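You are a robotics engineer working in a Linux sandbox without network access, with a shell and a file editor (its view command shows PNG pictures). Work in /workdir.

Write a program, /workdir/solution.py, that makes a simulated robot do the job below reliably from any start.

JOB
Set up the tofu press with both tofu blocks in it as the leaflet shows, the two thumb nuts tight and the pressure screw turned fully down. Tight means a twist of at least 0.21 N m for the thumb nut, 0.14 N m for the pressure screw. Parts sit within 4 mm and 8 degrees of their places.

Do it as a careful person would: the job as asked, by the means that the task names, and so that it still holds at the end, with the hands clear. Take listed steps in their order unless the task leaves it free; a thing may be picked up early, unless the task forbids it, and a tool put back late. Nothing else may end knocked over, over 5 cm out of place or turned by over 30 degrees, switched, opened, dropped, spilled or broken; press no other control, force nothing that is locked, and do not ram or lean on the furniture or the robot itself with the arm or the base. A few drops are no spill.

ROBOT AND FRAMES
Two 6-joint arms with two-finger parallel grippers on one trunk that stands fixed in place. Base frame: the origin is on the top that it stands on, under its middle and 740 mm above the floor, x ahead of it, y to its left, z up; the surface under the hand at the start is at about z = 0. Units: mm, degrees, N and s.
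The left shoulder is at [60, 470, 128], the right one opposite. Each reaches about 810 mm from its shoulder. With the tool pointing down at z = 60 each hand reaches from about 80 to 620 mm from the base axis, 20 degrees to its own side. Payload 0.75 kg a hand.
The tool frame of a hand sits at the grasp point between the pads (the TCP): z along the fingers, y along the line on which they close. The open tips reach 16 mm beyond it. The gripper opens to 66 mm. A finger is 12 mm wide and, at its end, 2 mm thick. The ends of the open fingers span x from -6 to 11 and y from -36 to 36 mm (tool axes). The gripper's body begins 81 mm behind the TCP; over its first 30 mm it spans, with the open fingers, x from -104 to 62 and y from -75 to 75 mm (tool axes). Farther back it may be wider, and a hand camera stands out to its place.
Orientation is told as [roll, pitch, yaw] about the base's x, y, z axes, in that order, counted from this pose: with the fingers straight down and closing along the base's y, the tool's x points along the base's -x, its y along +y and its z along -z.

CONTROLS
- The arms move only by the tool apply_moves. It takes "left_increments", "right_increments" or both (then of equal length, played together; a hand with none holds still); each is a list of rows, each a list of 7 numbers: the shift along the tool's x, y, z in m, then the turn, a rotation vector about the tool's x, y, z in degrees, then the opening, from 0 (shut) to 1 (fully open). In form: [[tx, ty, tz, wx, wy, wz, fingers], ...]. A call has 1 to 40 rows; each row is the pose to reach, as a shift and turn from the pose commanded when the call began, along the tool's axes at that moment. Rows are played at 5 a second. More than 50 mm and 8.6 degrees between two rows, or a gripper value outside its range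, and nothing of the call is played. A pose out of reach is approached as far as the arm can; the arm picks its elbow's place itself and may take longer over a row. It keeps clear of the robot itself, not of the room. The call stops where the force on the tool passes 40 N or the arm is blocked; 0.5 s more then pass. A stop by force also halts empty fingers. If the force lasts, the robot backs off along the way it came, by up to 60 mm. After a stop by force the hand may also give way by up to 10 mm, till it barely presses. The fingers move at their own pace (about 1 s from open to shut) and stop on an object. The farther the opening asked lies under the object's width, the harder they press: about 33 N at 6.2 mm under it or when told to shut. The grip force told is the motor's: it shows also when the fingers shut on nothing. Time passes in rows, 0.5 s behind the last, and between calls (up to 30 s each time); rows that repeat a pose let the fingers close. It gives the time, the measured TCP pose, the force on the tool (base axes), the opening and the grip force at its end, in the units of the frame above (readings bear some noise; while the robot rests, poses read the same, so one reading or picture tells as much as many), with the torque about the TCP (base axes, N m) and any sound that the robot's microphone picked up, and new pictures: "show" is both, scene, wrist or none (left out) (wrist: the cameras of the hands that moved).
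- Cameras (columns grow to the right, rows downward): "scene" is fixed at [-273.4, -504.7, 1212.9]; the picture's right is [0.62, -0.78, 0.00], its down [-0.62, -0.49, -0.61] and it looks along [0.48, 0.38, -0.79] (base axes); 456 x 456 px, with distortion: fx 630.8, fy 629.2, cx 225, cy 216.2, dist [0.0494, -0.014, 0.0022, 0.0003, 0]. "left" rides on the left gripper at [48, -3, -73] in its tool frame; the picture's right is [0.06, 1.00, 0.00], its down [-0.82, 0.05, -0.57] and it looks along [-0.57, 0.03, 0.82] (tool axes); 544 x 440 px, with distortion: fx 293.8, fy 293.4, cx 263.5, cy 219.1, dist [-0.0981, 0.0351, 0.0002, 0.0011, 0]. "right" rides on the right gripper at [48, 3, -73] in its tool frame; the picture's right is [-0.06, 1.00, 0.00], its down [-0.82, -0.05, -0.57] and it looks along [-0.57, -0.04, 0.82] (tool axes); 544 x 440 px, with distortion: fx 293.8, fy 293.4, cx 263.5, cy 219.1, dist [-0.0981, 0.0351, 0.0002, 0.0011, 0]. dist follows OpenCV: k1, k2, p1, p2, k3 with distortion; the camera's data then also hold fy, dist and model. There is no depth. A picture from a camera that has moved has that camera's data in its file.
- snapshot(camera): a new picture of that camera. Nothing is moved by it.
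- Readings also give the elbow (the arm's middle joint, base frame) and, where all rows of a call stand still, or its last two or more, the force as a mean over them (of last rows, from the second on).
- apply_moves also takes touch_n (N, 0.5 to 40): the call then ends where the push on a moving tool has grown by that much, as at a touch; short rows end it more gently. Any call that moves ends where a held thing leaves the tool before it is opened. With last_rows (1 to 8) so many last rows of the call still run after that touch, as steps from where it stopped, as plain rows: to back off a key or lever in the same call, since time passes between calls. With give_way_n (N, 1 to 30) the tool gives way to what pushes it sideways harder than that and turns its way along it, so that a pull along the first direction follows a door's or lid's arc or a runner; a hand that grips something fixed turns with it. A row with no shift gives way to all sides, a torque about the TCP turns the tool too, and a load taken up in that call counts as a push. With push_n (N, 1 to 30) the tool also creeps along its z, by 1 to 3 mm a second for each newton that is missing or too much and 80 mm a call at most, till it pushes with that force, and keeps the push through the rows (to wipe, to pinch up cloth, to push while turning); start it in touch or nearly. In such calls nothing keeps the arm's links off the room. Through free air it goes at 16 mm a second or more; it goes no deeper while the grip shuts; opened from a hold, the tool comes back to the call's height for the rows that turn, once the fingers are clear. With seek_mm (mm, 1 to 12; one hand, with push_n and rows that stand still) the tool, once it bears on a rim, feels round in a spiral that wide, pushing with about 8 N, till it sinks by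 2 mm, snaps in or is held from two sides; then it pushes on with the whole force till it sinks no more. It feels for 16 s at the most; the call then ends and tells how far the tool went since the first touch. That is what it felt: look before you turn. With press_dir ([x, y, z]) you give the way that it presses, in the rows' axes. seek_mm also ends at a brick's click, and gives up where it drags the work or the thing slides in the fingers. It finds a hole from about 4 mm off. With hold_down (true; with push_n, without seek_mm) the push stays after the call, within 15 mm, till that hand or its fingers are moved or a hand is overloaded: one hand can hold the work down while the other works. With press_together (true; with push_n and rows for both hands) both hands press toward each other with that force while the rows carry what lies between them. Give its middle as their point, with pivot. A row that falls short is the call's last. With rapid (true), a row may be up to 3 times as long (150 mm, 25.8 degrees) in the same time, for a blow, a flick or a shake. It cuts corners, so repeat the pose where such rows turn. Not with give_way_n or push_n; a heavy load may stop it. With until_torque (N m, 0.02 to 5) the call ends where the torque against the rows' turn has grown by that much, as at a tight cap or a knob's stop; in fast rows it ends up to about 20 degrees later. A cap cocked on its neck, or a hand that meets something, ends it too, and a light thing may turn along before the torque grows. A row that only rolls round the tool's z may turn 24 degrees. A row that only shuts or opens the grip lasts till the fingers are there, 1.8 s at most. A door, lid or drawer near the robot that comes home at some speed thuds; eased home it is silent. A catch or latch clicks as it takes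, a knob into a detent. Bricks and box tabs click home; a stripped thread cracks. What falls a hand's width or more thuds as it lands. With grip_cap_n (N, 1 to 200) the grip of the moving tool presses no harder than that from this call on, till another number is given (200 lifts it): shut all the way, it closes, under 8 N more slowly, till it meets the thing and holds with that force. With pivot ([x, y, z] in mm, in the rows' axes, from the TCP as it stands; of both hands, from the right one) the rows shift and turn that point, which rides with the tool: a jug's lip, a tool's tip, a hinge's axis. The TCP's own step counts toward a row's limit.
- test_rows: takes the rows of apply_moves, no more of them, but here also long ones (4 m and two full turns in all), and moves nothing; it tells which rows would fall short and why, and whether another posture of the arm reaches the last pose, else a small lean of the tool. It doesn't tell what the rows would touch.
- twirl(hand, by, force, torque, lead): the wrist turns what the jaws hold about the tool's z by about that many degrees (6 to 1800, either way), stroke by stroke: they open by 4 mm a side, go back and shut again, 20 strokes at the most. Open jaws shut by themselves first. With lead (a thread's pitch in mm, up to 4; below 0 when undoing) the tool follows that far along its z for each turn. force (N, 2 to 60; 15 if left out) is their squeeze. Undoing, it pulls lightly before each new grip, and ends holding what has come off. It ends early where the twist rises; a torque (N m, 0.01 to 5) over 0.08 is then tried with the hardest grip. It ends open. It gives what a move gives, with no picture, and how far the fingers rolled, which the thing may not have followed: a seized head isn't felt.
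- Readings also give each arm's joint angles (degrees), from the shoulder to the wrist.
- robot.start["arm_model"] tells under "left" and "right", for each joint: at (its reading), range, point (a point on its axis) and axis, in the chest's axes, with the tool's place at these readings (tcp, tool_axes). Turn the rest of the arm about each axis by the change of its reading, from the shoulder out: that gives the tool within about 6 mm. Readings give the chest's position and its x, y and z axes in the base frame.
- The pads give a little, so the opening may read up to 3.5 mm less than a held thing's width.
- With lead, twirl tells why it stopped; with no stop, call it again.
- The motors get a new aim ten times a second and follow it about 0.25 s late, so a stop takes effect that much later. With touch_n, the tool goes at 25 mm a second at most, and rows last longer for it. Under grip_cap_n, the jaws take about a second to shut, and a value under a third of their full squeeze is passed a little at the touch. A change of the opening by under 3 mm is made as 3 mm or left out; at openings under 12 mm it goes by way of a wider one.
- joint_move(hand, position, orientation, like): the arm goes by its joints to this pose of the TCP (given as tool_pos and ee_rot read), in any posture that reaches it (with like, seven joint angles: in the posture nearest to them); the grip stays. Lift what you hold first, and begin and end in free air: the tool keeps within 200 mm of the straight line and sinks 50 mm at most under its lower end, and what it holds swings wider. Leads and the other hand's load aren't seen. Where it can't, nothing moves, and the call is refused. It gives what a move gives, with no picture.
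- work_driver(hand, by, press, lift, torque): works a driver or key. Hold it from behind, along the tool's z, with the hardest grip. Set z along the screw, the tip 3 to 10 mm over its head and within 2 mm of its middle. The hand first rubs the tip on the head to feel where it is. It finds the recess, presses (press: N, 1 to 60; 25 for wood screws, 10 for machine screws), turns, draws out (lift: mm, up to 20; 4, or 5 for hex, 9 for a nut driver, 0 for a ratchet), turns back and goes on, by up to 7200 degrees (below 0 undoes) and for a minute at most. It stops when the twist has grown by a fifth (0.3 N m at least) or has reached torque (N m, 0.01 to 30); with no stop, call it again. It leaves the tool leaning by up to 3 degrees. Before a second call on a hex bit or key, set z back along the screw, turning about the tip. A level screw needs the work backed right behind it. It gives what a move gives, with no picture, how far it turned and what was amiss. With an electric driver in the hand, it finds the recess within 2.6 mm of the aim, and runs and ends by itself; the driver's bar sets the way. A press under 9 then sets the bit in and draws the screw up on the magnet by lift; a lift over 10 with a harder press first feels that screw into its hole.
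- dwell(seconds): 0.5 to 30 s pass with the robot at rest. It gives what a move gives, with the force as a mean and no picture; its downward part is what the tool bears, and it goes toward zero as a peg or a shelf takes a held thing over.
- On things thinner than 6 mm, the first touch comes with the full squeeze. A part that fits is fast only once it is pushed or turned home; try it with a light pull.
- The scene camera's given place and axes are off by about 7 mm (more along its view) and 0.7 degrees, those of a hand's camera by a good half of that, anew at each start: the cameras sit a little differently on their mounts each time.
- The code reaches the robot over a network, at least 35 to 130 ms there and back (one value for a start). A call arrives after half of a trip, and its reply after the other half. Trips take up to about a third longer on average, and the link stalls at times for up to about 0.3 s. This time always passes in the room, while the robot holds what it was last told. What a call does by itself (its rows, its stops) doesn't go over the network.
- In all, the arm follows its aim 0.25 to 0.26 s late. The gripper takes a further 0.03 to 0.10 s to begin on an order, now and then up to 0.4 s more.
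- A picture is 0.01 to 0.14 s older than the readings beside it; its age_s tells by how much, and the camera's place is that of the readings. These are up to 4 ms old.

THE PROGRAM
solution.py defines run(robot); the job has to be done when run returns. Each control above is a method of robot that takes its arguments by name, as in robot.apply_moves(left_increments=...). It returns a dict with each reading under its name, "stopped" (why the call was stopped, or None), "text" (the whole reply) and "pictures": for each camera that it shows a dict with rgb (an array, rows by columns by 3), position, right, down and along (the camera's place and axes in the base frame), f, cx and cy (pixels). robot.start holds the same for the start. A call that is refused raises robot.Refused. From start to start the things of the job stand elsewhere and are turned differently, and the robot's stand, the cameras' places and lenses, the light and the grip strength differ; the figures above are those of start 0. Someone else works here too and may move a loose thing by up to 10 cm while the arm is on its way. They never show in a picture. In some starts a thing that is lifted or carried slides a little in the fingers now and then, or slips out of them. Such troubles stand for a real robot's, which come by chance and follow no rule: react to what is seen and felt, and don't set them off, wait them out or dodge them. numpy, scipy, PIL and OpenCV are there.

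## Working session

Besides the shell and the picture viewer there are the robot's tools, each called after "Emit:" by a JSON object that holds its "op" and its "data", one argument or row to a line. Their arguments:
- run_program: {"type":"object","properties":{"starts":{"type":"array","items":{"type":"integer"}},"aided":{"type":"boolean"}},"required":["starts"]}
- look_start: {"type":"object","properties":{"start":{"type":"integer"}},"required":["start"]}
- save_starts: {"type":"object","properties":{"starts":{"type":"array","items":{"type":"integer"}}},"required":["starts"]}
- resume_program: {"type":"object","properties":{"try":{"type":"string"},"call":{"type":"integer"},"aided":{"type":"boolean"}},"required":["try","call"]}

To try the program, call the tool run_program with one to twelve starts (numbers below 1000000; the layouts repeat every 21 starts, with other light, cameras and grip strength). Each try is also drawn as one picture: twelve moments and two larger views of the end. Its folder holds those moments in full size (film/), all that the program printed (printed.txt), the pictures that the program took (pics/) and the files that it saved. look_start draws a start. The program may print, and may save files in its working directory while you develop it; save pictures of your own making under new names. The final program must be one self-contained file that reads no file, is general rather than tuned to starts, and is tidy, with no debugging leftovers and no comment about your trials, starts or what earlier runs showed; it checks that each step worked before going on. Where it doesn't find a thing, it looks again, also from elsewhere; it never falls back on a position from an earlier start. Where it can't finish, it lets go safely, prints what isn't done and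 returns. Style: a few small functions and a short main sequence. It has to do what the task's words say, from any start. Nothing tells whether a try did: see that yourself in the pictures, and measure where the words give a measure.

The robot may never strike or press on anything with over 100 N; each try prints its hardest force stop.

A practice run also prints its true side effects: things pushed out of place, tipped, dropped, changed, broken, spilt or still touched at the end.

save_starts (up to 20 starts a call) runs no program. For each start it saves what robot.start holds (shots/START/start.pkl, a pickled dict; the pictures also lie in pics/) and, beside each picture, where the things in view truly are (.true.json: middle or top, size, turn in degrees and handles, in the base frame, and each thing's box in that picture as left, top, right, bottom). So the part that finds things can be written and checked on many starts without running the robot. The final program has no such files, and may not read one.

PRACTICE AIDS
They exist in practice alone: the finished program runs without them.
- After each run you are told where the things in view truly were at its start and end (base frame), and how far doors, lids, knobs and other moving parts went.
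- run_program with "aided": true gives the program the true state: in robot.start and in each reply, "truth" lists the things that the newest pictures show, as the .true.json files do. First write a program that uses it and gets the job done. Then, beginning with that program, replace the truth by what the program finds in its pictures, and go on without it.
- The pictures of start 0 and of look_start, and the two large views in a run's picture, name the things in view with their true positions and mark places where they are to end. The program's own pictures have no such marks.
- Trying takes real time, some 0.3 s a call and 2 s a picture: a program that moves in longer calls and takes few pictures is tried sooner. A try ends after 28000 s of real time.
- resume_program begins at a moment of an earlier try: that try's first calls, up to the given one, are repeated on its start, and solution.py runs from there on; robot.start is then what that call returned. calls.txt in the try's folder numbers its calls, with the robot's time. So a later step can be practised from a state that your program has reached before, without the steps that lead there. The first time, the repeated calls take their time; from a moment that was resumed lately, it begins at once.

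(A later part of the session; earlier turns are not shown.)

```bash
cd /workdir && cat src/b_vision.py
```

```text
# ---------------------------------------------------------------- pictures

TIP = 16.6
FINGER = np.array([[13.8, 16, -15.4], [7.4, 1.9, 16.6], [7.4, 0, 16.6],
                   [-2.4, -.1, 16.6], [-17.8, 4.2, -25.4]])


class View:
    """One picture of a wrist camera; poses are counted in the camera's axes."""

    def __init__(self, picture):
        self.image = (picture['rgb'].astype(np.float32) / 255) ** 2.2
        self.logs = np.log(cv2.GaussianBlur(picture['rgb'].astype(np.float32), (0, 0), .8) + 12)
        self.focal = np.array([picture['f'], picture.get('fy', picture['f'])])
        self.centre = np.array([picture['cx'], picture['cy']])
        self.lens = picture['dist']
        self.free = np.pad(np.ones(np.subtract(self.image.shape[:2], 8), np.uint8), 4)
        self.edge_maps = lru_cache(None)(self.edge_maps)

    def pixels(self, points):
        depth = np.maximum(points[..., 2], 1e-3)
        x, y = points[..., 0] / depth, points[..., 1] / depth
        r = np.minimum(x * x + y * y, 4)
        k1, k2, p1, p2, k3 = self.lens
        scale = 1 + r * (k1 + r * (k2 + r * k3)) + 2 * (p1 * y + p2 * x)
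        return np.stack([x * scale + p2 * r, y * scale + p1 * r], -1) * self.focal + self.centre

    def cells(self, points):
        pixels = np.clip(self.pixels(points) + .5, 0, np.subtract(self.free.shape[::-1], 1))
        return pixels[..., 1].astype(int), pixels[..., 0].astype(int)

    def mask_fingers(self, mount, opening):
        corners = np.r_[[FINGER[0] + [0, 70, 0]], FINGER, [1.6 * FINGER[4] - .6 * FINGER[3]]]
        outline = np.concatenate([np.linspace(a, b, 6) for a, b in zip(corners, corners[1:])])
        for side in (1, -1):
            pixels = self.pixels(apply(inv(mount), (outline + [0, opening / 2, 0]) * [1, side, 1]))
            pixels = np.r_[pixels, [[pixels[-1, 0], 2000], [pixels[0, 0], 2000]]].astype(np.int32)
            cv2.fillPoly(self.free, [pixels], 0)
            cv2.polylines(self.free, [pixels], True, 0, 7)

    def edge_maps(self, reach):
        """For sixteen directions, how surely such an edge runs within reach of each pixel."""
        if reach:
            disc = cv2.getStructuringElement(cv2.MORPH_ELLIPSE, (2 * reach + 1,) * 2)
            return np.array([cv2.dilate(one, disc) for one in self.edge_maps(0)])
        mean = self.logs.mean(2, keepdims=True)
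        vivid = mean + 2.5 * (self.logs - mean)
        gx, gy = (cv2.Sobel(vivid, -1, *order, scale=1 / 8) for order in ((1, 0), (0, 1)))
        ways = 1j * gx - gy
        doubled, rising = (ways ** 2).mean(2), ways.mean(2)
        sure = self.free / (abs(doubled) + .025 ** 2) / (abs(doubled) + 1e-9)
        turns = np.exp(-1j * np.pi / 8 * np.arange(16)).astype(np.complex64)
        return np.uint8([255 * sure * np.maximum((doubled * turn ** 2).real, 0) ** 2
                         * ((rising * turn).real > 0) for turn in turns])

    def likeness(self, shape, poses):
        """How well the picture has the shape's colour at each of these poses, 0 to 1."""
        cells = self.cells(apply(poses, shape.spots))
        red, green, blue = np.moveaxis(self.logs[cells], -1, 0)
        off = (np.stack([green, red - green, blue - green], -1) - shape.colour[0]) / shape.colour[1]
        free = self.free[cells]
        return ((free / (1 + (off ** 2).sum(-1) / 6)).sum(1) + .45) / (free.sum(1) + .75)

    def rate(self, sight, poses, reach, samples=150):
        """How well edges and colour fit the sight at each of these poses, 0 to 1."""
        thinned = slice(None, None, len(sight.points) // samples + 1)
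        points = apply(poses, sight.points[thinned])
        ahead = sight.tangents[thinned] @ poses[:, :3, :3].swapaxes(1, 2)
        way = ahead[..., :2] * points[..., 2:] - points[..., :2] * ahead[..., 2:]
        bins = np.rint(np.arctan2(way[..., 1], way[..., 0]) * 8 / np.pi).astype(int)
        cells, maps = self.cells(points), self.edge_maps(reach)
        edges = np.maximum(maps[(bins % 16, *cells)], maps[((bins + 8) % 16, *cells)] * sight.doubts[thinned])
        free = self.free[cells]
        count = .85 * free.sum(1) + .15 * free.shape[1] + 1
        return .7 * (edges * free).sum(1) / 255 / count + .3 * self.likeness(sight, poses)

    def polish(self, shape, pose, spread, covers=()):
        """The best rating and pose near this pose; spread is a covariance of the search."""
        root = np.linalg.cholesky(spread + 1e-6 * np.eye(6)).T
        blur = np.sqrt(np.trace(spread[:3, :3])) * self.focal[0] / norm(pose[:3, 3]) / 3
        best = np.zeros(6)
        for scale in (1, .5, .25, .15, .08):
            steps = best + RANDOM.normal(size=(300, 6)) * scale * (np.arange(300) > 0)[:, None]
            sight = shape.seen_from(pose @ twist(*best @ root), covers)
            ratings = self.rate(sight, pose @ twists(steps @ root), int(min(blur * scale, 6)))
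            best = steps[(ratings - .003 * (steps ** 2).sum(1)).argmax()]
        pose = pose @ twist(*best @ root)
        return self.rate(shape.seen_from(pose, covers), pose[None], 1)[0], pose

    def edge_offsets(self, pixels, normals, doubts, reach):
        """Distance along each normal to the nearest clear edge, and that edge's contrast."""
        steps = np.arange(-reach - 1, reach + 1.01, .5)
        line = pixels[:, None] + steps[:, None] * normals[:, None]
        profile = sum(cv2.remap(self.image, np.float32(line + k * normals[:, None, ::-1] * [1, -1]),
                                None, cv2.INTER_CUBIC, borderMode=cv2.BORDER_REPLICATE)
                      for k in (-1, 0, 1))
        change = profile[:, 2:] - profile[:, :-2]
        slope = norm(change, axis=2) * np.where(change.sum(2) > 0, 1, doubts[:, None] ** 2)
        before, peak, after, steps = slope[:, :-2], slope[:, 1:-1], slope[:, 2:], steps[2:-2]
        contrast = peak / (norm(profile[:, 2:-2], axis=2) + .1) * ((peak >= before) & (peak > after))
        best = (np.sqrt(contrast) * np.exp(-(steps / reach) ** 2)).argmax(1)
        before, peak, after, contrast = (a[np.arange(len(best)), best]
                                         for a in (before, peak, after, contrast))
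        fine = (before - after) / np.minimum(before - 2 * peak + after, -1e-9)
        return steps[best] + np.clip(fine, -1, 1) / 4, contrast

    def fit(self, edges, blur, pose, expected, spread, reaches=(4, 3, 3, 3)):
        """Draws edges (points, tangents, doubts) onto those of the picture, starting at pose.

        Gives the pose, the edges' information matrix and gradient there, and the share that fits.
        """
        (points, tangents, doubts), stiffness = edges, inv(spread)
        noise = np.hypot(.3, blur * self.focal[0] / apply(pose, points)[:, 2])
        for reach in reaches:
            pixels = self.pixels(apply(pose, points))
            normals = unit(self.pixels(apply(pose, points + .1 * tangents)) - pixels)[:, ::-1] * [1, -1]
            offsets, contrast = self.edge_offsets(pixels, normals, doubts, reach)
            moved = self.pixels(apply(pose @ twists(.01 * np.eye(6)), points))
            slopes = ((moved - pixels) * normals).sum(-1).T / .01
            clear = np.minimum(contrast / .08, 1) ** 2
            step, pull = np.zeros(6), stiffness @ between(pose, expected)
            for width in np.linspace(reach / 2, 0, 5):
                weights = clear / (1 + ((offsets - slopes @ step) / (noise + width)) ** 2)
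                weighted = slopes.T * weights / noise ** 2 / (1 + weights.sum() / 20)
                step = np.linalg.solve(weighted @ slopes + stiffness, weighted @ offsets + pull)
            pose, offsets = pose @ twist(*step), offsets - slopes @ step
        return pose, weighted @ slopes, weighted @ offsets, np.mean(clear * (abs(offsets) < noise + .7))

    def find_mount(self, given, opening):
        """The camera's true place on the hand, from the outline of the open fingers."""
        pieces = [(np.linspace(.92 * FINGER[a] + .08 * FINGER[b], FINGER[b], 10), FINGER[b] - FINGER[a])
                  for a, b in ((1, 0), (3, 4))]
        pieces.append((np.linspace(FINGER[2], FINGER[3], 7)[1:-1], FINGER[3] - FINGER[2]))
        points = np.concatenate([line for line, _ in pieces]) + [0, opening / 2, 0]
        tangents = unit(np.concatenate([0 * line + way for line, way in pieces]))
        points, tangents = (np.r_[a, a * [1, -1, 1]] for a in (points, tangents))
        shifts = np.array(list(product(range(-10, 11), range(-10, 11), range(-20, 21, 2))))
        placed = apply(inv(given), points) + shifts[:, None]
        outward = np.cross(placed.mean(0), tangents @ given[:3, :3])
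        outward *= np.repeat([1, -1, -1, -1, 1, 1], [10, 10, 5] * 2)[:, None]
        inner, outer = (self.logs.mean(2)[self.cells(placed + s * .8 * unit(outward))] for s in (-1, 1))
        best = shifts[abs(np.clip(outer - inner, -.5, .5).sum(1)).argmax()]
        spread = np.diag(np.repeat([5., .2], 3) ** 2)
        edges = points, tangents, np.ones(len(points))
        return inv(self.fit(edges, .05, twist(*best) @ inv(given), inv(given), spread, (6, 3, 2))[0])


# ---------------------------------------------------------------- what is known

HELD, LYING = (2.5, .5, 2.5, 2, 4, 2), (4, 4, 1.5, .3, .3, 5)
Match = namedtuple('Match', 'share rating points fit')


class Belief:
    """A Kalman filter over the small errors of the arms and of the parts' poses."""

    def __init__(self):
        self.mean, self.spread, self.parts = np.zeros(0), np.zeros((0, 0)), []

    def add(self, sigmas):
        index = len(self.mean) + np.arange(len(sigmas))
        self.mean, self.spread = np.pad(self.mean, (0, len(index))), np.pad(self.spread, (0, len(index)))
        self.forget(index, sigmas)
        return index

    def forget(self, index, sigmas, keep=0.):
        self.mean[index] *= keep
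        self.spread[index] *= keep
        self.spread[:, index] *= keep
        self.spread[index, index] += (1 - keep ** 2) * np.square(sigmas)

    def slopes(self, function, mean, index):
        """A pose as a function of the errors, and its Jacobian."""
        pose, jacobian = function(mean), np.zeros((6, len(mean)))
        for k in index:
            jacobian[:, k] = between(pose, function(mean + .01 * (np.arange(len(mean)) == k))) / .01
        return pose, jacobian

    def update(self, function, index, measured, information, gradient):
        mean = self.mean
        for _ in range(3):
            pose, jacobian = self.slopes(function, mean, index)
            gain = self.spread @ jacobian.T @ inv(np.eye(6) + information @ jacobian @ self.spread @ jacobian.T)
            off = between(measured, pose) + jacobian @ (self.mean - mean)
            mean = self.mean + gain @ (gradient - information @ off)
        spread = self.spread - gain @ information @ jacobian @ self.spread
        self.mean, self.spread = mean, (spread + spread.T) / 2


class Part:
    """A thing of the job: lying somewhere, held by an arm, or set on another part."""

    def __init__(self, belief, name, shape):
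        self.belief, self.name, self.shape = belief, name, shape
        self.index, self.anchor, self.carrier, self.lost_at = belief.add(np.ones(6)), None, None, None
        belief.parts.append(self)

    def put(self, anchor, sigmas=None, carrier=None, slack=None):
        """Takes anchor as the pose on the carrier; slack is how it may shift there by mishap."""
        self.anchor, self.carrier, held = anchor, carrier, isinstance(carrier, Arm)
        self.pivot = twist(z=TIP - 4) if held else twist(*anchor[:3, 3])
        self.slack = np.array(slack or (HELD if held else LYING), float)
        self.belief.forget(self.index, self.slack if sigmas is None else sigmas)

    @property
    def known(self):
        return self.anchor is not None and (not isinstance(self.carrier, Part) or self.carrier.known)

    def lose(self):
        self.lost_at, self.anchor, self.carrier = self.pose(), None, None

    def loosen(self, share):
        self.belief.spread[self.index, self.index] += (share * self.slack) ** 2

    def indices(self):
        return np.r_[self.index, self.carrier.indices()] if isinstance(self.carrier, Part) else self.index

    def local(self, mean=None):
        errors = (self.belief.mean if mean is None else mean)[self.index]
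        return self.pivot @ twist(*errors) @ inv(self.pivot) @ self.anchor

    def pose(self, mean=None):
        return self.carrier.pose(mean) @ self.local(mean) if self.carrier else self.local(mean)

    def look(self):
        squeezed = self.shape is TOFU and isinstance(self.carrier, Arm)
        return tofu_shape(round(self.carrier.opening)) if squeezed else self.shape


def observe(arm, view, part):
    """Corrects the belief by the part's edges; false if the part isn't about where it was."""
    belief, index = arm.belief, np.r_[arm.index, part.indices()]
    covers = [(other.look(), inv(arm.camera()) @ other.pose()) for other in belief.parts
              if other.known and other is not part]

    def relative(mean):
        return inv(arm.camera(mean)) @ part.pose(mean)

    def match(shape, spread):
        rating, pose = view.polish(shape, expected, 2 * spread, covers)
        sight = shape.seen_from(pose, covers)
        shown = view.free[view.cells(apply(pose, sight.points))] > 0
        if shown.sum() < 10 or rating < .48:
            return Match(0, rating, shown.sum(), None)
        *fit, share = view.fit([values[shown] for values in sight[:3]], shape.blur, pose, expected, spread)
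        return Match(share, rating, shown.sum(), fit)

    expected, jacobian = belief.slopes(relative, belief.mean, index)
    spread = jacobian @ belief.spread @ jacobian.T + 1e-4 * np.eye(6)
    slack = 4 * jacobian[:, part.index] * part.slack ** 2 @ jacobian[:, part.index].T
    best = match(part.look(), spread)
    if best.share < .75:
        shaded = match(part.look().in_shade(), spread)
        best = shaded if shaded.share > max(best.share + .1, .65) else best
    if best.share < .9:
        moved = match(part.look(), spread + slack)
        if moved.share > .6 and moved.share + moved.rating > best.share + best.rating + .1 + 4 / moved.points:
            best = moved
            part.loosen(2)
    if best.share > .5:
        belief.update(relative, index, *best.fit)
    return best.share > .5


def search(arm, view, shape, rest, middle, allowed):
    """The best rating and pose of a shape that rests in this way around middle, where allowed."""
    into, step = inv(arm.camera()), max(2.5, shape.radius / 9)
    grid = np.array(list(product(np.arange(-260, 260, step), repeat=2))) + middle
    near = into @ twists(np.c_[grid, np.zeros((len(grid), 4))]) @ rest.pose
    grid = grid[allowed(grid) & (view.likeness(shape, near) > .22)]
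    reach = int(step * view.focal[0] / norm(apply(into, np.r_[middle, 0])) * .6 + .5)
    seeds = []
    for turn in rest.turns:
        poses = np.tile(twist(rz=turn) @ rest.pose, (len(grid), 1, 1))
        poses[:, :2, 3] += grid
        poses = into @ poses
        poses = poses[view.likeness(shape, poses) > .3]
        if len(poses):
            ratings = view.rate(shape.seen_from(poses[len(poses) // 2]), poses, min(reach, 8), 60)
            seeds += [(ratings[k], poses[k]) for k in np.argsort(-ratings)[:200 // len(rest.turns)]]
    picks = []
    for _, pose in sorted(seeds, key=lambda seed: -seed[0]):
        if all(norm(between(pose, other)) > 4 * step for other in picks) and len(picks) < 8:
            picks.append(pose)
    spread = np.diag(np.square(rest.slack)) * (step / 5) ** 2
    rating, pose = max((view.polish(shape, pose, spread) for pose in picks),
                       key=lambda found: found[0], default=(0, np.eye(4)))
    return rating, inv(into) @ pose, rest.slack
```

```bash
cd /workdir && cat dev/hooks.py dev/build.sh dev/ed.py dev/t.sh dev/end.py dev/prof.py dev/tr.py; ls dev runs/043 runs/043/* | head -80
```

```text
# ================= development hooks
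import pickle, traceback, time, os
np.set_printoptions(precision=1,suppress=True,linewidth=200)
exec(open('/workdir/dev/viz.py').read())
class Proxy:
    def __init__(s,r): s.r=r; s.n=0; s.start=r.start; s.Refused=r.Refused; s.truth=[]; s.out=open('trace.txt','w')
    def __getattr__(s,k):
        f=getattr(s.r,k)
        def g(**kw):
            s.n+=1; rep=f(**kw); s.truth=rep.get('truth') or s.truth
            if k=='snapshot': s.pic=rep['pictures'][kw['camera']]
            elif k=='test_rows': T('test',rep['text'][:90])
            else:
                h=kw.get('hand') or ('left' if 'left_increments' in kw else 'right')
                extra=[l for l in rep['text'].split('\n') if not l.startswith(('t:','stops so','left_','right_','chest','left joints','right joints'))]
                T(k[:5],h[0],np.array(rep[h+'_tool_pos']),'F',np.array(rep[h+'_ft_force']),'M',rep[h+'_moment'][2],'op',rep[h+'_opening'],rep[h+'_grasp_force'],{a:b for a,b in kw.items() if 'incr' not in a and a!='hand'} or '',*extra)
            return rep
        return g
PX=None
def T(*a): _print(PX.n,*a,file=PX.out,flush=True)
_print=print
def print(*a):
    T('>>',*a)
    if LOUD: _print(PX.n,*a)
Q=[]
_polish=View.polish; _fit=View.fit
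def polish(*a): r=_polish(*a); Q.append('r%.2f'%r[0]); return r
def fit(*a): r=_fit(*a); Q.append('s%.2f/%d'%(r[3],len(a[1][0]))); return r
View.polish=polish; View.fit=fit
_observe=observe
def observe(arm,view,part):
    Q.clear(); b4=part.local(); ok=_observe(arm,view,part)
    if ok or Q!=['r0.18']*2: T('   obs',part.name,ok,*Q,'shift',between(b4,part.local()),'at',part.pose()[:3,3])
    return ok
_lower=lower
def lower(arm,place,h,*a):
    r=_lower(arm,place,h,*a); T('>> lowered',arm.held.name,h,(arm.held.pose()-seated(place))[:3,3],between(arm.held.pose(),seated(place))[3:]); return r
_offset=offset
def offset(arm,part,place):
    r=_offset(arm,part,place); T('>> off',part.name,r); return r
_regrip=regrip
def regrip(arm,part,place,*a):
    r=_regrip(arm,part,place,*a); T('>> regrip',(part.pose()-seated(place))[:3,3]); return r
_posts=posts_of
def posts_of(b): r=_posts(b); T('   posts',r.ravel()); return r
_glide=Arm.glide
def glide(s,goal,point=ORIGIN,way=-UP):
    r=_glide(s,goal,point,way); T('   glide',r,apply(goal,point)-apply(s.pose(),point),between(s.pose(),goal)[3:]); return r
Arm.glide=glide
_search=search
def search(arm,view,shape,*a):
    r=_search(arm,view,shape,*a); T('   search',[k for k,v in globals().items() if v is shape][0],round(r[0],2),r[1][:3,3]); return r
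_look=Arm.look; LAST=[]
def flush():
    while LAST:
        arm,view,n,pic,truth=LAST.pop(); pickle.dump(dict(n=n,pic=pic,truth=truth,side=arm.side,cam=arm.camera(),tcp=arm.pose(),mount=arm.mount,opening=arm.opening,parts=[(p.name,p.pose(),isinstance(p.carrier,Arm)) for p in arm.belief.parts if p.known]),open('l%04d.pkl'%n,'wb')); cv2.imwrite('v%04d.jpg'%n,draw(arm,view,arm.belief.parts,1.5),[1,85])
def look(s):
    flush(); v=_look(s); T('   bias',s.belief.mean[s.bias],s.belief.mean[s.sag][3:5]); LAST.append((s,v,PX.n,PX.pic,PX.truth)); return v
Arm.look=look
_play=Arm.play
def play(s,*a,**k): flush(); return _play(s,*a,**k)
Arm.play=play
NAMES='BASE PAN MOLD TOFU PLATE BAR WASHER NUT SCREW HOLDER'.split()
def save(b,k):
    st={'n':PX.n,'k':k,'working':b.working and b.working.side,'mean':b.left.belief.mean,'spread':b.left.belief.spread,
        'arms':[{a:v for a,v in vars(x).items() if a not in('robot','belief','held')} for x in(b.left,b.right)],
        'parts':[{a:((getattr(v,'side',None) or b.left.belief.parts.index(v)+1) if a=='carrier' and v else v) for a,v in vars(p).items() if a not in('belief','shape')} for p in b.left.belief.parts]}
    pickle.dump(st,open('ck%d.pkl'%k,'wb'))
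def load(path):
    st=pickle.load(open(path,'rb')); PX.start=pickle.load(open('/workdir/shots/0/start.pkl','rb')); b=Bench(PX); B=b.left.belief
    B.mean,B.spread=st['mean'],st['spread']
    if 'sag' not in st['arms'][0]:
        for d,x in zip(st['arms'],(b.left,b.right)): d['sag']=B.add([.01,.01,.01,1,1,.01]); d['index']=np.r_[d['index'],d['sag']]; d['load']=x.torques(d['joints'])
    for x,d in zip((b.left,b.right),st['arms']): vars(x).update(d)
    for p,d in zip(B.parts,st['parts']):
        vars(p).update(d)
        if isinstance(p.carrier,str): p.carrier=getattr(b,p.carrier); p.carrier.held=p
        elif p.carrier: p.carrier=B.parts[p.carrier-1]
    b.working=st.get('working') and getattr(b,st['working'])
    PX.n=st['n']; return b,st['k']
def run(robot):
    global PX; PX=Proxy(robot); T0=time.time()
    import cProfile; PROF=cProfile.Profile(time.process_time) if os.path.exists('/workdir/dev/PROF') else None
    if PROF: PROF.enable()
    b,k0=load(RESUME) if RESUME else (Bench(PX),0)
    try:
        for k,(name,step) in list(enumerate(steps(b)))[k0:STOP]:
            save(b,k); print('== step',k,name)
            if not manage(b,name,step): break
        save(b,STOP); print('== end')
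        if 'after' in globals(): after(b)
        elif STOP==99:
            for arm in (b.left,b.right): succeeds('withdrawing',withdraw,arm)
    except Exception: _print(PX.n,traceback.format_exc()[-700:])
    flush(); T('   cpu',time.process_time(),'wall',time.time()-T0); _print('last step',k,name,'calls',PX.n)
    if PROF: PROF.disable(); PROF.dump_stats('prof.out')
#!/bin/bash
# usage: build.sh [stop] [resume.pkl] [extra.py]
cd /workdir; cat src/[a-e]_*.py > solution.py
echo "STOP=${1:-99}; RESUME='${2:+/workdir/$2}'; LOUD=${LOUD:-1}" >> solution.py
cat dev/hooks.py $3 >> solution.py
[ -n "$2" ] && python3 -c "import pickle;print('resume at call',pickle.load(open('$2','rb'))['n'])"
python3 -m py_compile solution.py
A='/workdir/src/a_geometry.py';B='/workdir/src/b_vision.py';C='/workdir/src/c_arm.py';D='/workdir/src/d_skills.py';J='/workdir/src/e_job.py';H='/workdir/dev/hooks.py'
def sub(f,a,b,n=1):
    s=open(f).read(); assert s.count(a)>=1,(f,a); open(f,'w').write(s.replace(a,b) if n==0 else s.replace(a,b,n))
def cut(f,a,b,new):
    s=open(f).read(); i=s.index(a); j=s.index(b,i) if b else len(s); open(f,'w').write(s[:i]+new+s[j:])
#!/bin/bash
# t.sh run from to [width]
awk -v a=$2 -v b=$3 '$1>=a && $1<=b' /workdir/runs/$1/trace.txt | grep -v bias | cut -c1-${4:-150}
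# summary of runs: failures and final offsets (from last truths)
import sys,glob,pickle,numpy as np,re
for d in sorted(sum((glob.glob('/workdir/runs/%s_start*'%a) for a in sys.argv[1:]),[]),key=lambda d:(d[14:17],int(d.split('start')[1]))):
    L=open(d+'/trace.txt').read().split('\n'); steps=[l for l in L if '== step' in l]
    print('#',d[14:],'calls',L[-2].split()[0],'last',steps[-1].split('step')[1] if steps else '')
    for l in L:
        if '>>' in l and not re.search('>> (==|lowered|off|regrip)',l): print('    ',l.replace('>> ','')[:150])
import sys,pickle,cProfile,pstats,time
src=''.join(open('/workdir/src/'+f).read() for f in sorted(__import__('os').listdir('/workdir/src')) if f.endswith('.py'))
exec(compile(src,'/tmp/sol.py','exec')); open('/tmp/sol.py','w').write(src)
class R: start=pickle.load(open('/workdir/shots/0/start.pkl','rb'))
def load(path):
    st=pickle.load(open(path,'rb')); b=Bench(R); B=b.left.belief; B.mean,B.spread=st['mean'],st['spread']
    for x,d in zip((b.left,b.right),st['arms']): vars(x).update(d)
    for p,d in zip(B.parts,st['parts']):
        vars(p).update(d)
        if isinstance(p.lost_at,list): p.lost_at=None
        if isinstance(p.carrier,str): p.carrier=getattr(b,p.carrier); p.carrier.held=p
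        elif p.carrier: p.carrier=B.parts[p.carrier-1]
    return b
def snap(run,n):
    o=pickle.load(open('/workdir/runs/%s/l%04d.pkl'%(run,n),'rb')); R.snapshot=staticmethod(lambda camera:{'pictures':{camera:o['pic']}}); return o
if __name__=='__main__':
    t=time.process_time(); b=load('/workdir/runs/039_start3/ck10.pkl'); print('init',time.process_time()-t)
    snap('039_start3',406); P=cProfile.Profile(time.process_time); P.enable()
    t=time.process_time(); print(see(b.right,b.base,b.bar,b.washers[1])); print('see',time.process_time()-t)
    P.disable(); pstats.Stats(P).sort_stats('cumtime').print_stats(16)
    b=load('/workdir/runs/039_start3/ck6.pkl'); snap('039_start3',267); v=b.right.look()
    P=cProfile.Profile(time.process_time); P.enable()
    for p in b.stock[b.right]:
        t=time.process_time(); spot(b.right,v,p,(350,-270),.72); print(p.name,p.known,round(time.process_time()-t,1))
    P.disable(); pstats.Stats(P).sort_stats('cumtime').print_stats(14)
import pickle,sys,glob
run=sys.argv[1]
for n in sys.argv[2:]:
    o=pickle.load(open('/workdir/runs/%s/l%04d.pkl'%(run,int(n)),'rb'))
    print(n,'; '.join('%s %s y%d t%d'%(t['name'][-9:],[int(c) for c in t['centre']],t['yaw'],t['tilt']) for t in o['truth'] if 'yaw' in t and not any(w in t['name'] for w in('tray','leaflet'))))
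dev:
a1.py
bears.py
build.sh
c1.py
c2.pkl
c2.py
c3.py
c4.py
cal.py
cal1.pkl
cal1.py
cal2.py
cal2_1.0.pkl
cal2_2.2.pkl
cal3.py
cal4.py
cal5.pkl
cal5.py
cal6.py
core0.py
crop.py
e1.py
e10.py
e11.py
e2.py
e3.py
e4.py
e5.py
e5lib.py
e6.py
e7.py
e8.py
e9.py
ed.py
end.py
fing0.py
fing1.py
fk0.py
fric.py
geo.py
geo2.pkl
geo2.py
gl.py
held.py
hooks.py
m1.png
m2.png
m3.png
mon.sh
mon.txt
mont.py
nutc.py
off.py
p1.py
p2.py
p3.py
p4.py
p5.py
probe_lib.py
prof.py
scrc.py
sheet.py
sheet0.png
sheet12.png
sheet18.png
sheet6.png
show.sh
src_v1
stats.pkl
t.sh
t1.py
t2.py
t3.py
tr.py
viz.py
z1.py
z2.pyls: cannot access 'runs/043': No such file or directory
ls: cannot access 'runs/043/*': No such file or directory
```

```bash
cd /workdir && ls runs | tail -14; python3 dev/end.py 043; dev/t.sh 043_start4 350 405 170
```

```text
041_start3
042_start3
043_start0
043_start1
043_start10
043_start11
043_start13
043_start2
043_start4
043_start5
043_start6
043_start7
043_start8
043_start9
# 043_start0 calls 287 last  4 second tofu block
     206 second tofu block: the tofu block does not sit right
     224 second tofu block: the fingers shut to 66 mm on the tofu block
     243 second tofu block: the fingers shut to 64 mm on the tofu block
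     261 second tofu block: the fingers shut to 63 mm on the tofu block
     280 second tofu block: the fingers shut to 62 mm on the tofu block
# 043_start1 calls 828 last  11 pressure screw
# 043_start2 calls 867 last  11 pressure screw
     184 second tofu block: the left arm was stopped: stopped in row 16 (left hand): the held thing left the tool; the commanded pose is now the measured o
     529 first nut: the right arm was stopped: stopped in row 1 (right hand): the held thing left the tool; the commanded pose is now the measured one
# 043_start4 calls 982 last  11 pressure screw
     366 second washer: the washer is not seen in the fingers
     401 second washer: the washer is not seen in the fingers
     464 first nut: the right arm was stopped: stopped in row 1 (right hand): the force on the tool passed its limit at 40 N (the readings are from after t
     761 second nut: the right arm was stopped: stopped in row 1 (right hand): the held thing left the tool; the commanded pose is now the measured one
     831 pressure screw: the right arm was stopped: stopped in row 4 (right hand): the force on the tool passed its limit at 40 N (the readings are from af
     865 pressure screw: the right arm was stopped: stopped in row 11 (right hand): the force on the tool passed its limit at 40 N (the readings are from a
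     900 pressure screw: the right arm was stopped: stopped in row 3 (right hand): the force on the tool passed its limit at 40 N (the readings are from af
     934 pressure screw: the right arm was stopped: stopped in row 4 (right hand): the force on the tool passed its limit at 40 N (the readings are from af
     974 pressure screw: the right arm was stopped: stopped in row 3 (right hand): the force on the tool passed its limit at 40 N (the readings are from af
# 043_start5 calls 279 last  4 second tofu block
     205 second tofu block: the tofu block does not sit right
     223 second tofu block: the fingers shut to 64 mm on the tofu block
     235 second tofu block: the fingers could not get round the tofu block
     253 second tofu block: the fingers shut to 64 mm on the tofu block
     272 second tofu block: the fingers shut to 63 mm on the tofu block
# 043_start6 calls 253 last  4 second tofu block
     163 second tofu block: the left arm was stopped: stopped in row 6 (left hand): the held thing left the tool; the commanded pose is now the measured on
     212 second tofu block: the tofu block does not sit right
     224 second tofu block: the fingers could not get round the tofu block
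     237 second tofu block: the fingers could not get round the tofu block
     246 second tofu block: the fingers could not get round the tofu block
# 043_start7 calls 436 last  9 first nut
     127 first tofu block: the tofu block is no longer there
     420 first nut: the right arm was stopped: stopped in row 6 (right hand): the held thing left the tool; the commanded pose is now the measured one
     423 first nut: the right arm has no way to reach there
     426 first nut: the right arm has no way to reach there
     428 first nut: the right arm has no way to reach there
     430 first nut: the right arm has no way to reach there
# 043_start8 calls 860 last  11 pressure screw
     127 first tofu block: the tofu block is no longer there
     651 second nut: the right arm was stopped: stopped in row 1 (right hand): the held thing left the tool; the commanded pose is now the measured one
# 043_start9 calls 249 last  4 second tofu block
     177 second tofu block: the fingers shut to 42 mm on the tofu block
     194 second tofu block: the fingers shut to 43 mm on the tofu block
     210 second tofu block: the fingers shut to 41 mm on the tofu block
     226 second tofu block: the fingers shut to 43 mm on the tofu block
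     242 second tofu block: the fingers shut to 41 mm on the tofu block
# 043_start10 calls 463 last  9 first nut
     65 drip pan: the drip pan is no longer there
     160 first tofu block: the left arm was stopped: stopped in row 15 (left hand): the held thing left the tool; the commanded pose is now the measured on
     448 first nut: the right arm has no way to reach there
     451 first nut: the right arm has no way to reach there
     453 first nut: the right arm has no way to reach there
     455 first nut: the right arm has no way to reach there
     457 first nut: the right arm has no way to reach there
# 043_start11 calls 227 last  5 pressing plate
     86 mold: the mold is no longer there
# 043_start13 calls 824 last  11 pressure screw
     643 second nut: the right arm was stopped: stopped in row 1 (right hand): the held thing left the tool; the commanded pose is now the measured one
     673 second nut: the right arm was stopped: stopped in row 1 (right hand): the held thing left the tool; the commanded pose is now the measured one
     696 second nut: the right arm was stopped: stopped in row 1 (right hand): the held thing left the tool; the commanded pose is now the measured one
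     727 second nut: the right arm was stopped: stopped in row 1 (right hand): the held thing left the tool; the commanded pose is now the measured one
     780 pressure screw: the fingers could not get round the pressure screw
     789 pressure screw: the fingers could not get round the pressure screw
     798 pressure screw: the fingers could not get round the pressure screw
     808 pressure screw: the fingers could not get round the pressure screw
     817 pressure screw: the fingers could not get round the pressure screw
350    obs washer True r0.58 s0.69/38 r0.75 s0.96/38 shift [-0.  -0.1  0.1  0.1 -0.2  0. ] at [ 382.3 -232.7   51.7]
351 test every row is in reach
352 apply r [145.8  -6.6 195.8] F [-0.8 -5.5 -1.1] M -0.07 op 22.0 32.2 
353    obs base True r0.72 s0.91/155 shift [ 0.1 -0.2 -0.  -0.   0.  -0. ] at [241.8 -16.   -1. ]
353    obs cross bar True r0.76 s0.93/180 shift [-0.   0.  -0.1 -0.  -0.  -0. ] at [242.  -15.2 112.5]
353    obs washer True r0.38 r0.73 s0.97/38 shift [-0.   0.   0.1  0.1 -0.1 -0. ] at [151.4 -11.6 183.3]
354 apply r [144.   -6.6 176.6] F [0.8 0.4 1.7] M 0.05 op 22.0 33.4 
355 apply r [143.6  -6.6 173.7] F [ 0.3 -0.2 -0.3] M 0.07 op 22.0 32.9 
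356 apply r [144.6  -6.  166.9] F [1.3 1.7 1.9] M 0.04 op 22.0 32.8 
357 apply r [143.4  -7.  162. ] F [0.6 1.  2.7] M 0.06 op 22.0 33.1 
358 apply r [143.6  -6.4 160.6] F [0.7 0.7 1.4] M -0.02 op 22.0 33.4 
359 apply r [143.4  -6.6 157.9] F [0.5 0.4 2.1] M 0.01 op 22.0 33.2 
359    glide True [0.5 0.1 1.2] [0.1 0.1 0. ]
359 >> lowered washer 18.5 [-0.5 -0.1 17.3] [-0.1  0.1 -0. ]
360    obs base True r0.68 s0.90/125 r0.67 s0.92/126 shift [-0.  0.  0.  0.  0. -0.] at [241.8 -16.   -1. ]
360    obs cross bar True r0.66 s0.92/111 shift [ 0.  0. -0.  0. -0. -0.] at [242.  -15.3 112.4]
360    obs washer True r0.56 s0.71/37 r0.77 s0.96/38 shift [-0.  -0.   0.   0.1 -0.  -0. ] at [149.3 -11.7 145.6]
361 apply r [144.1  -6.4 153.9] F [ 0.3 -2.   2.7] M 0.04 op 22.0 32.7 
362 apply r [144.1  -6.5 153.7] F [-0.2 -1.4  5.2] M 0.05 op 22.0 33.0 
363 apply r [144.2  -6.2 152.8] F [ 0.3 -0.4  9.2] M 0.05 op 21.8 33.1 
363    glide False [-0.4 -0.5 -5.9] [-0.1  0.3 -0.1]
363 >> lowered washer 6.5 [ 0.4  0.5 12.4] [0.  0.4 0.1]
364 apply r [144.4  -5.3 169.8] F [ 0.1 -3.  -2.7] M 0.04 op 21.8 32.9 
365 apply r [143.9  -5.8 189.4] F [-1.1 -7.8 -2.9] M 0.0 op 21.8 33.4 
366    obs base True r0.72 s0.93/148 shift [-0.  -0.1  0.   0.   0.  -0. ] at [241.8 -16.   -1. ]
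366    obs cross bar True r0.75 s0.92/173 shift [-0. -0. -0. -0.  0.  0.] at [242.  -15.2 112.4]
366    obs washer False r0.41 r0.67 s0.53/38 r0.48 shift [-0. -0.  0. -0.  0. -0.] at [149.7 -11.1 177.2]
366 >> second washer: the washer is not seen in the fingers
367 apply l [251.8 426.6 260.2] F [0.4 0.2 0.5] M 0.02 op 66.0 0.0 
368 apply r [144.4  -6.2 239.9] F [-1.7 -8.  -4.2] M -0.06 op 21.8 33.3 
369    obs washer False r0.39 r0.65 s0.48/38 r0.42 shift [-0. -0.  0. -0.  0. -0.] at [149.9 -12.1 227.5]
370 apply r [ 383.4 -226.3   53.8] F [0.  0.9 2.7] M 0.04 op 21.7 33.2 
371 apply r [ 382.5 -228.6   49.7] F [0.6 0.6 1.5] M 0.07 op 21.7 33.5 
372 apply r [ 382.6 -227.    43.7] F [0.  1.5 1.4] M -0.05 op 21.7 32.9 
373 apply r [ 382.7 -228.6   38.1] F [1.6 0.9 2. ] M 0.07 op 21.7 32.9 
374 apply r [ 383.6 -227.9   35.7] F [0.5 1.7 1.9] M 0.02 op 21.7 32.9 
375 apply r [ 382.9 -228.5   32.2] F [-0.2  0.6  2. ] M 0.03 op 21.7 33.0 
376 apply r [ 382.2 -228.4   28.8] F [-1.  -0.4  3.9] M 0.06 op 21.7 33.4 
377 apply r [ 384.  -227.    27.1] F [0.2 0.7 9.8] M -0.02 op 21.5 33.4 
378 apply r [ 384.  -227.    27.1] F [0.9 0.9 8.5] M -0.02 op 21.4 33.0 
379 apply r [ 383.9 -227.    27.1] F [ 2.5  0.9 10.2] M -0.02 op 21.4 33.3 
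379    glide True [-1.1 -1.  -1.5] [0.  0.3 0.3]
380 apply r [ 383.8 -227.1   27.2] F [-0.8 -0.3  0.4] M 0.02 op 34.4 0.0 
381 apply r [ 383.8 -227.1   27.2] F [-1.3 -0.7  1.4] M -0.01 op 34.4 0.1 
382 apply r [ 382.1 -228.    73.2] F [-0.4 -0.8 -2.4] M 0.07 op 34.4 0.1 
383 apply r [ 348.1 -252.4  260.3] F [-0.3  0.  -3.1] M -0.05 op 34.4 0.1 
384    obs thumb nut False r0.29 r0.29 r0.37 shift [-0.  0. -0. -0.  0. -0.] at [ 341.8 -398.7    3.1]
384    obs thumb nut True r0.90 s0.98/62 shift [-0.  -0.   0.   0.   0.   0.1] at [ 435.3 -255.4    3.4]
384    obs pressure screw True r0.64 s0.72/110 r0.69 s0.85/110 r0.64 s0.82/110 shift [ 0.2  0.3 -0.  -0.2  0.3  1.2] at [ 431.9 -380.3   23.8]
384    obs screw holder True r0.84 s0.98/113 shift [ 0.1  0.   0.1 -0.  -0.  -0. ] at [ 384.3 -364.3    3.5]
384    search WASHER 0.9 [ 384.2 -230.5   12.5]
384    search WASHER 0.89 [ 386.4 -228.9    2.9]
384    obs washer True r0.90 s1.00/52 shift [-0.4  0.1  0.1  0.  -0.  -0.2] at [ 383.9 -230.4   12.6]
385 test every row is in reach
386 apply r [ 383.4 -228.6   90.3] F [1.5 0.  2.2] M 0.02 op 66.0 0.0 
387    obs washer True r0.88 s0.92/50 shift [-0.1 -0.2  1.   0.  -0.  -1. ] at [ 383.7 -230.6   13.6]
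387    obs thumb nut True r0.86 s0.94/62 shift [ 0.  -0.   0.   0.   0.   0.1] at [ 435.3 -255.5    3.5]
388 apply r [ 384.  -226.2   52.5] F [ 1.1 -0.3  1.6] M 0.11 op 42.0 0.2 
389    obs washer True r0.85 s0.94/51 shift [-0.1 -0.   0.2 -0.  -0.  -0.6] at [ 383.7 -230.5   13.5]
389    obs thumb nut True r0.75 s0.94/32 shift [ 0. -0.  0. -0.  0. -0.] at [ 435.3 -255.5    3.5]
390 apply r [ 382.1 -227.    47.5] F [-0.1  0.7  1.8] M 0.03 op 36.0 0.1 
391 apply r [ 382.8 -226.9   42.9] F [0.5 0.9 0.8] M 0.02 op 36.0 0.0 
392 apply r [ 383.2 -227.4   37. ] F [0.7 0.7 1.6] M -0.1 op 36.0 0.1 
393 apply r [ 382.4 -227.4   31.8] F [0.5 1.  2. ] M -0.02 op 36.0 0.1 
394 apply r [ 382.3 -227.5   27.8] F [0.5 0.6 2.1] M -0.03 op 36.0 0.1 
394    glide True [0.5 0.3 0.3] [-0.  -0.1 -0. ]
395 apply r [ 381.9 -227.3   27.7] F [0.2 1.3 4. ] M -0.03 op 21.8 33.3 {'grip_cap_n': 200}
396 apply r [ 381.9 -227.3   27.7] F [0.1 0.9 4.4] M 0.0 op 21.8 32.9 
397 apply r [ 382.1 -227.1   65.6] F [ 0.8  0.3 -3.7] M 0.05 op 21.8 32.6 
398    obs washer True r0.58 s0.70/37 r0.75 s0.95/37 shift [0.1 0.  0.  0.1 0.  0. ] at [ 383.6 -230.3   51.7]
399 test every row is in reach
400 apply r [144.5  -6.5 194.5] F [-0.6 -8.  -2.2] M -0.01 op 21.2 32.9 
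401    obs base True r0.71 s0.92/157 shift [-0.1  0.1 -0.  -0.   0.  -0. ] at [242.  -16.   -1.1]
401    obs cross bar True r0.75 s0.94/181 shift [-0. -0. -0. -0. -0.  0.] at [242.1 -15.3 112.3]
401    obs washer False r0.37 r0.65 s0.50/37 r0.36 shift [0. 0. 0. 0. 0. 0.] at [150.6 -10.1 182.6]
401 >> second washer: the washer is not seen in the fingers
402 apply l [251.8 426.6 260.2] F [-0.1 -0.3  0.1] M 0.0 op 66.0 0.0 
403 apply r [144.3  -5.8 245.3] F [-1.4 -8.7 -3.6] M -0.09 op 21.2 32.6 
404    obs washer False r0.37 r0.64 s0.50/36 r0.38 shift [0. 0. 0. 0. 0. 0.] at [150.2  -9.8 233. ]
405 apply r [ 384.  -228.9   55.5] F [1.  0.1 1.3] M 0.03 op 21.2 32.6 
```

```bash
cd /workdir && cat dev/crop.py; python3 dev/crop.py 250 200 560 560 1 5 043_start4:353 360 366 398 401; python3 dev/tr.py 043_start4 353 366 401
```

```text
# crop.py x0 y0 x1 y1 zoom cols run:n ...   (overlay crops, coordinates in source pixels)
import sys,cv2,numpy as np
x0,y0,x1,y1=[int(int(a)*1.5) for a in sys.argv[1:5]]; z=float(sys.argv[5])/1.5; cols=int(sys.argv[6]); ims=[]
for a in sys.argv[7:]:
    if ':' in a: run,a=a.split(':')
    im=cv2.resize(cv2.imread('/workdir/runs/%s/v%04d.jpg'%(run,int(a)))[y0:y1,x0:x1],None,fx=z,fy=z,interpolation=cv2.INTER_CUBIC)
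    cv2.putText(im,run[:3]+run[9:]+':'+a,(3,15),0,.5,(0,0,255),1); ims.append(im)
while len(ims)%cols: ims.append(ims[0]*0)
cv2.imwrite('/workdir/dev/m1.png',np.vstack([np.hstack(ims[i:i+cols]) for i in range(0,len(ims),cols)]))
353 ress base [237, -15, 71] y-2 t0; drip pan [237, -16, 32] y-2 t0; tofu mold [237, -15, 57] y-2 t0; ofu block [210, -14, 54] y-2 t0; ofu block [263, -15, 54] y179 t0; ing plate [236, -16, 89] y-2 t0; cross bar [238, -15, 120] y178 t0; on washer [148, -12, 184] y-20 t1; on washer [330, -18, 130] y-24 t0; thumb nut [341, -397, 12] y35 t0; thumb nut [433, -253, 12] y-44 t0; ure screw [439, -358, 24] y-17 t90; amboo peg [197, 775, 52] y-90 t0
366 ress base [237, -15, 71] y-2 t0; drip pan [237, -16, 32] y-2 t0; tofu mold [237, -15, 57] y-2 t0; ofu block [210, -14, 54] y-2 t0; ofu block [263, -15, 54] y179 t0; ing plate [236, -16, 89] y-2 t0; cross bar [238, -15, 120] y178 t0; on washer [146, -11, 178] y-23 t9; on washer [330, -18, 130] y-24 t0; thumb nut [341, -397, 12] y35 t0; thumb nut [433, -253, 12] y-44 t0; ure screw [439, -358, 24] y-17 t90; amboo peg [197, 775, 52] y-90 t0
401 ress base [237, -15, 71] y-2 t0; drip pan [237, -16, 32] y-2 t0; tofu mold [237, -15, 57] y-2 t0; ofu block [210, -14, 54] y-2 t0; ofu block [263, -15, 54] y179 t0; ing plate [236, -16, 89] y-2 t0; cross bar [238, -15, 120] y178 t0; on washer [147, -9, 181] y-27 t1; on washer [330, -18, 130] y-24 t0; thumb nut [341, -397, 12] y35 t0; thumb nut [433, -253, 12] y-44 t0; ure screw [439, -358, 24] y-17 t90; amboo peg [197, 775, 52] y-90 t0
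```

View /workdir/dev/m1.png

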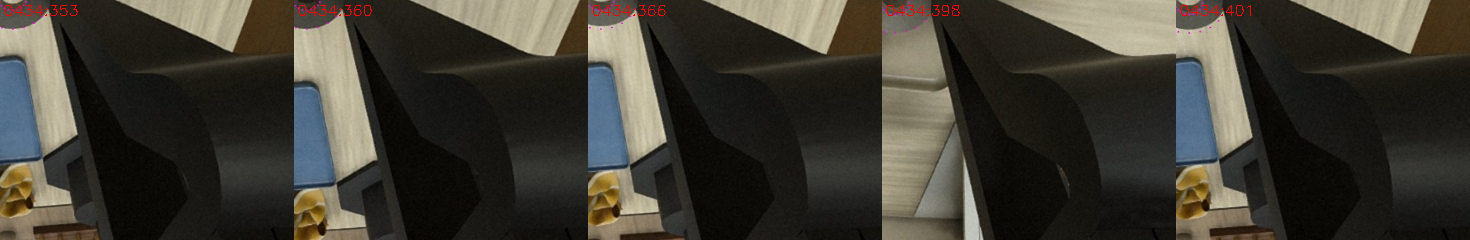

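```bash
cd /workdir && python3 dev/crop.py 190 120 340 250 2 5 043_start4:353 360 366 398 401
```

```text
(no output)
```

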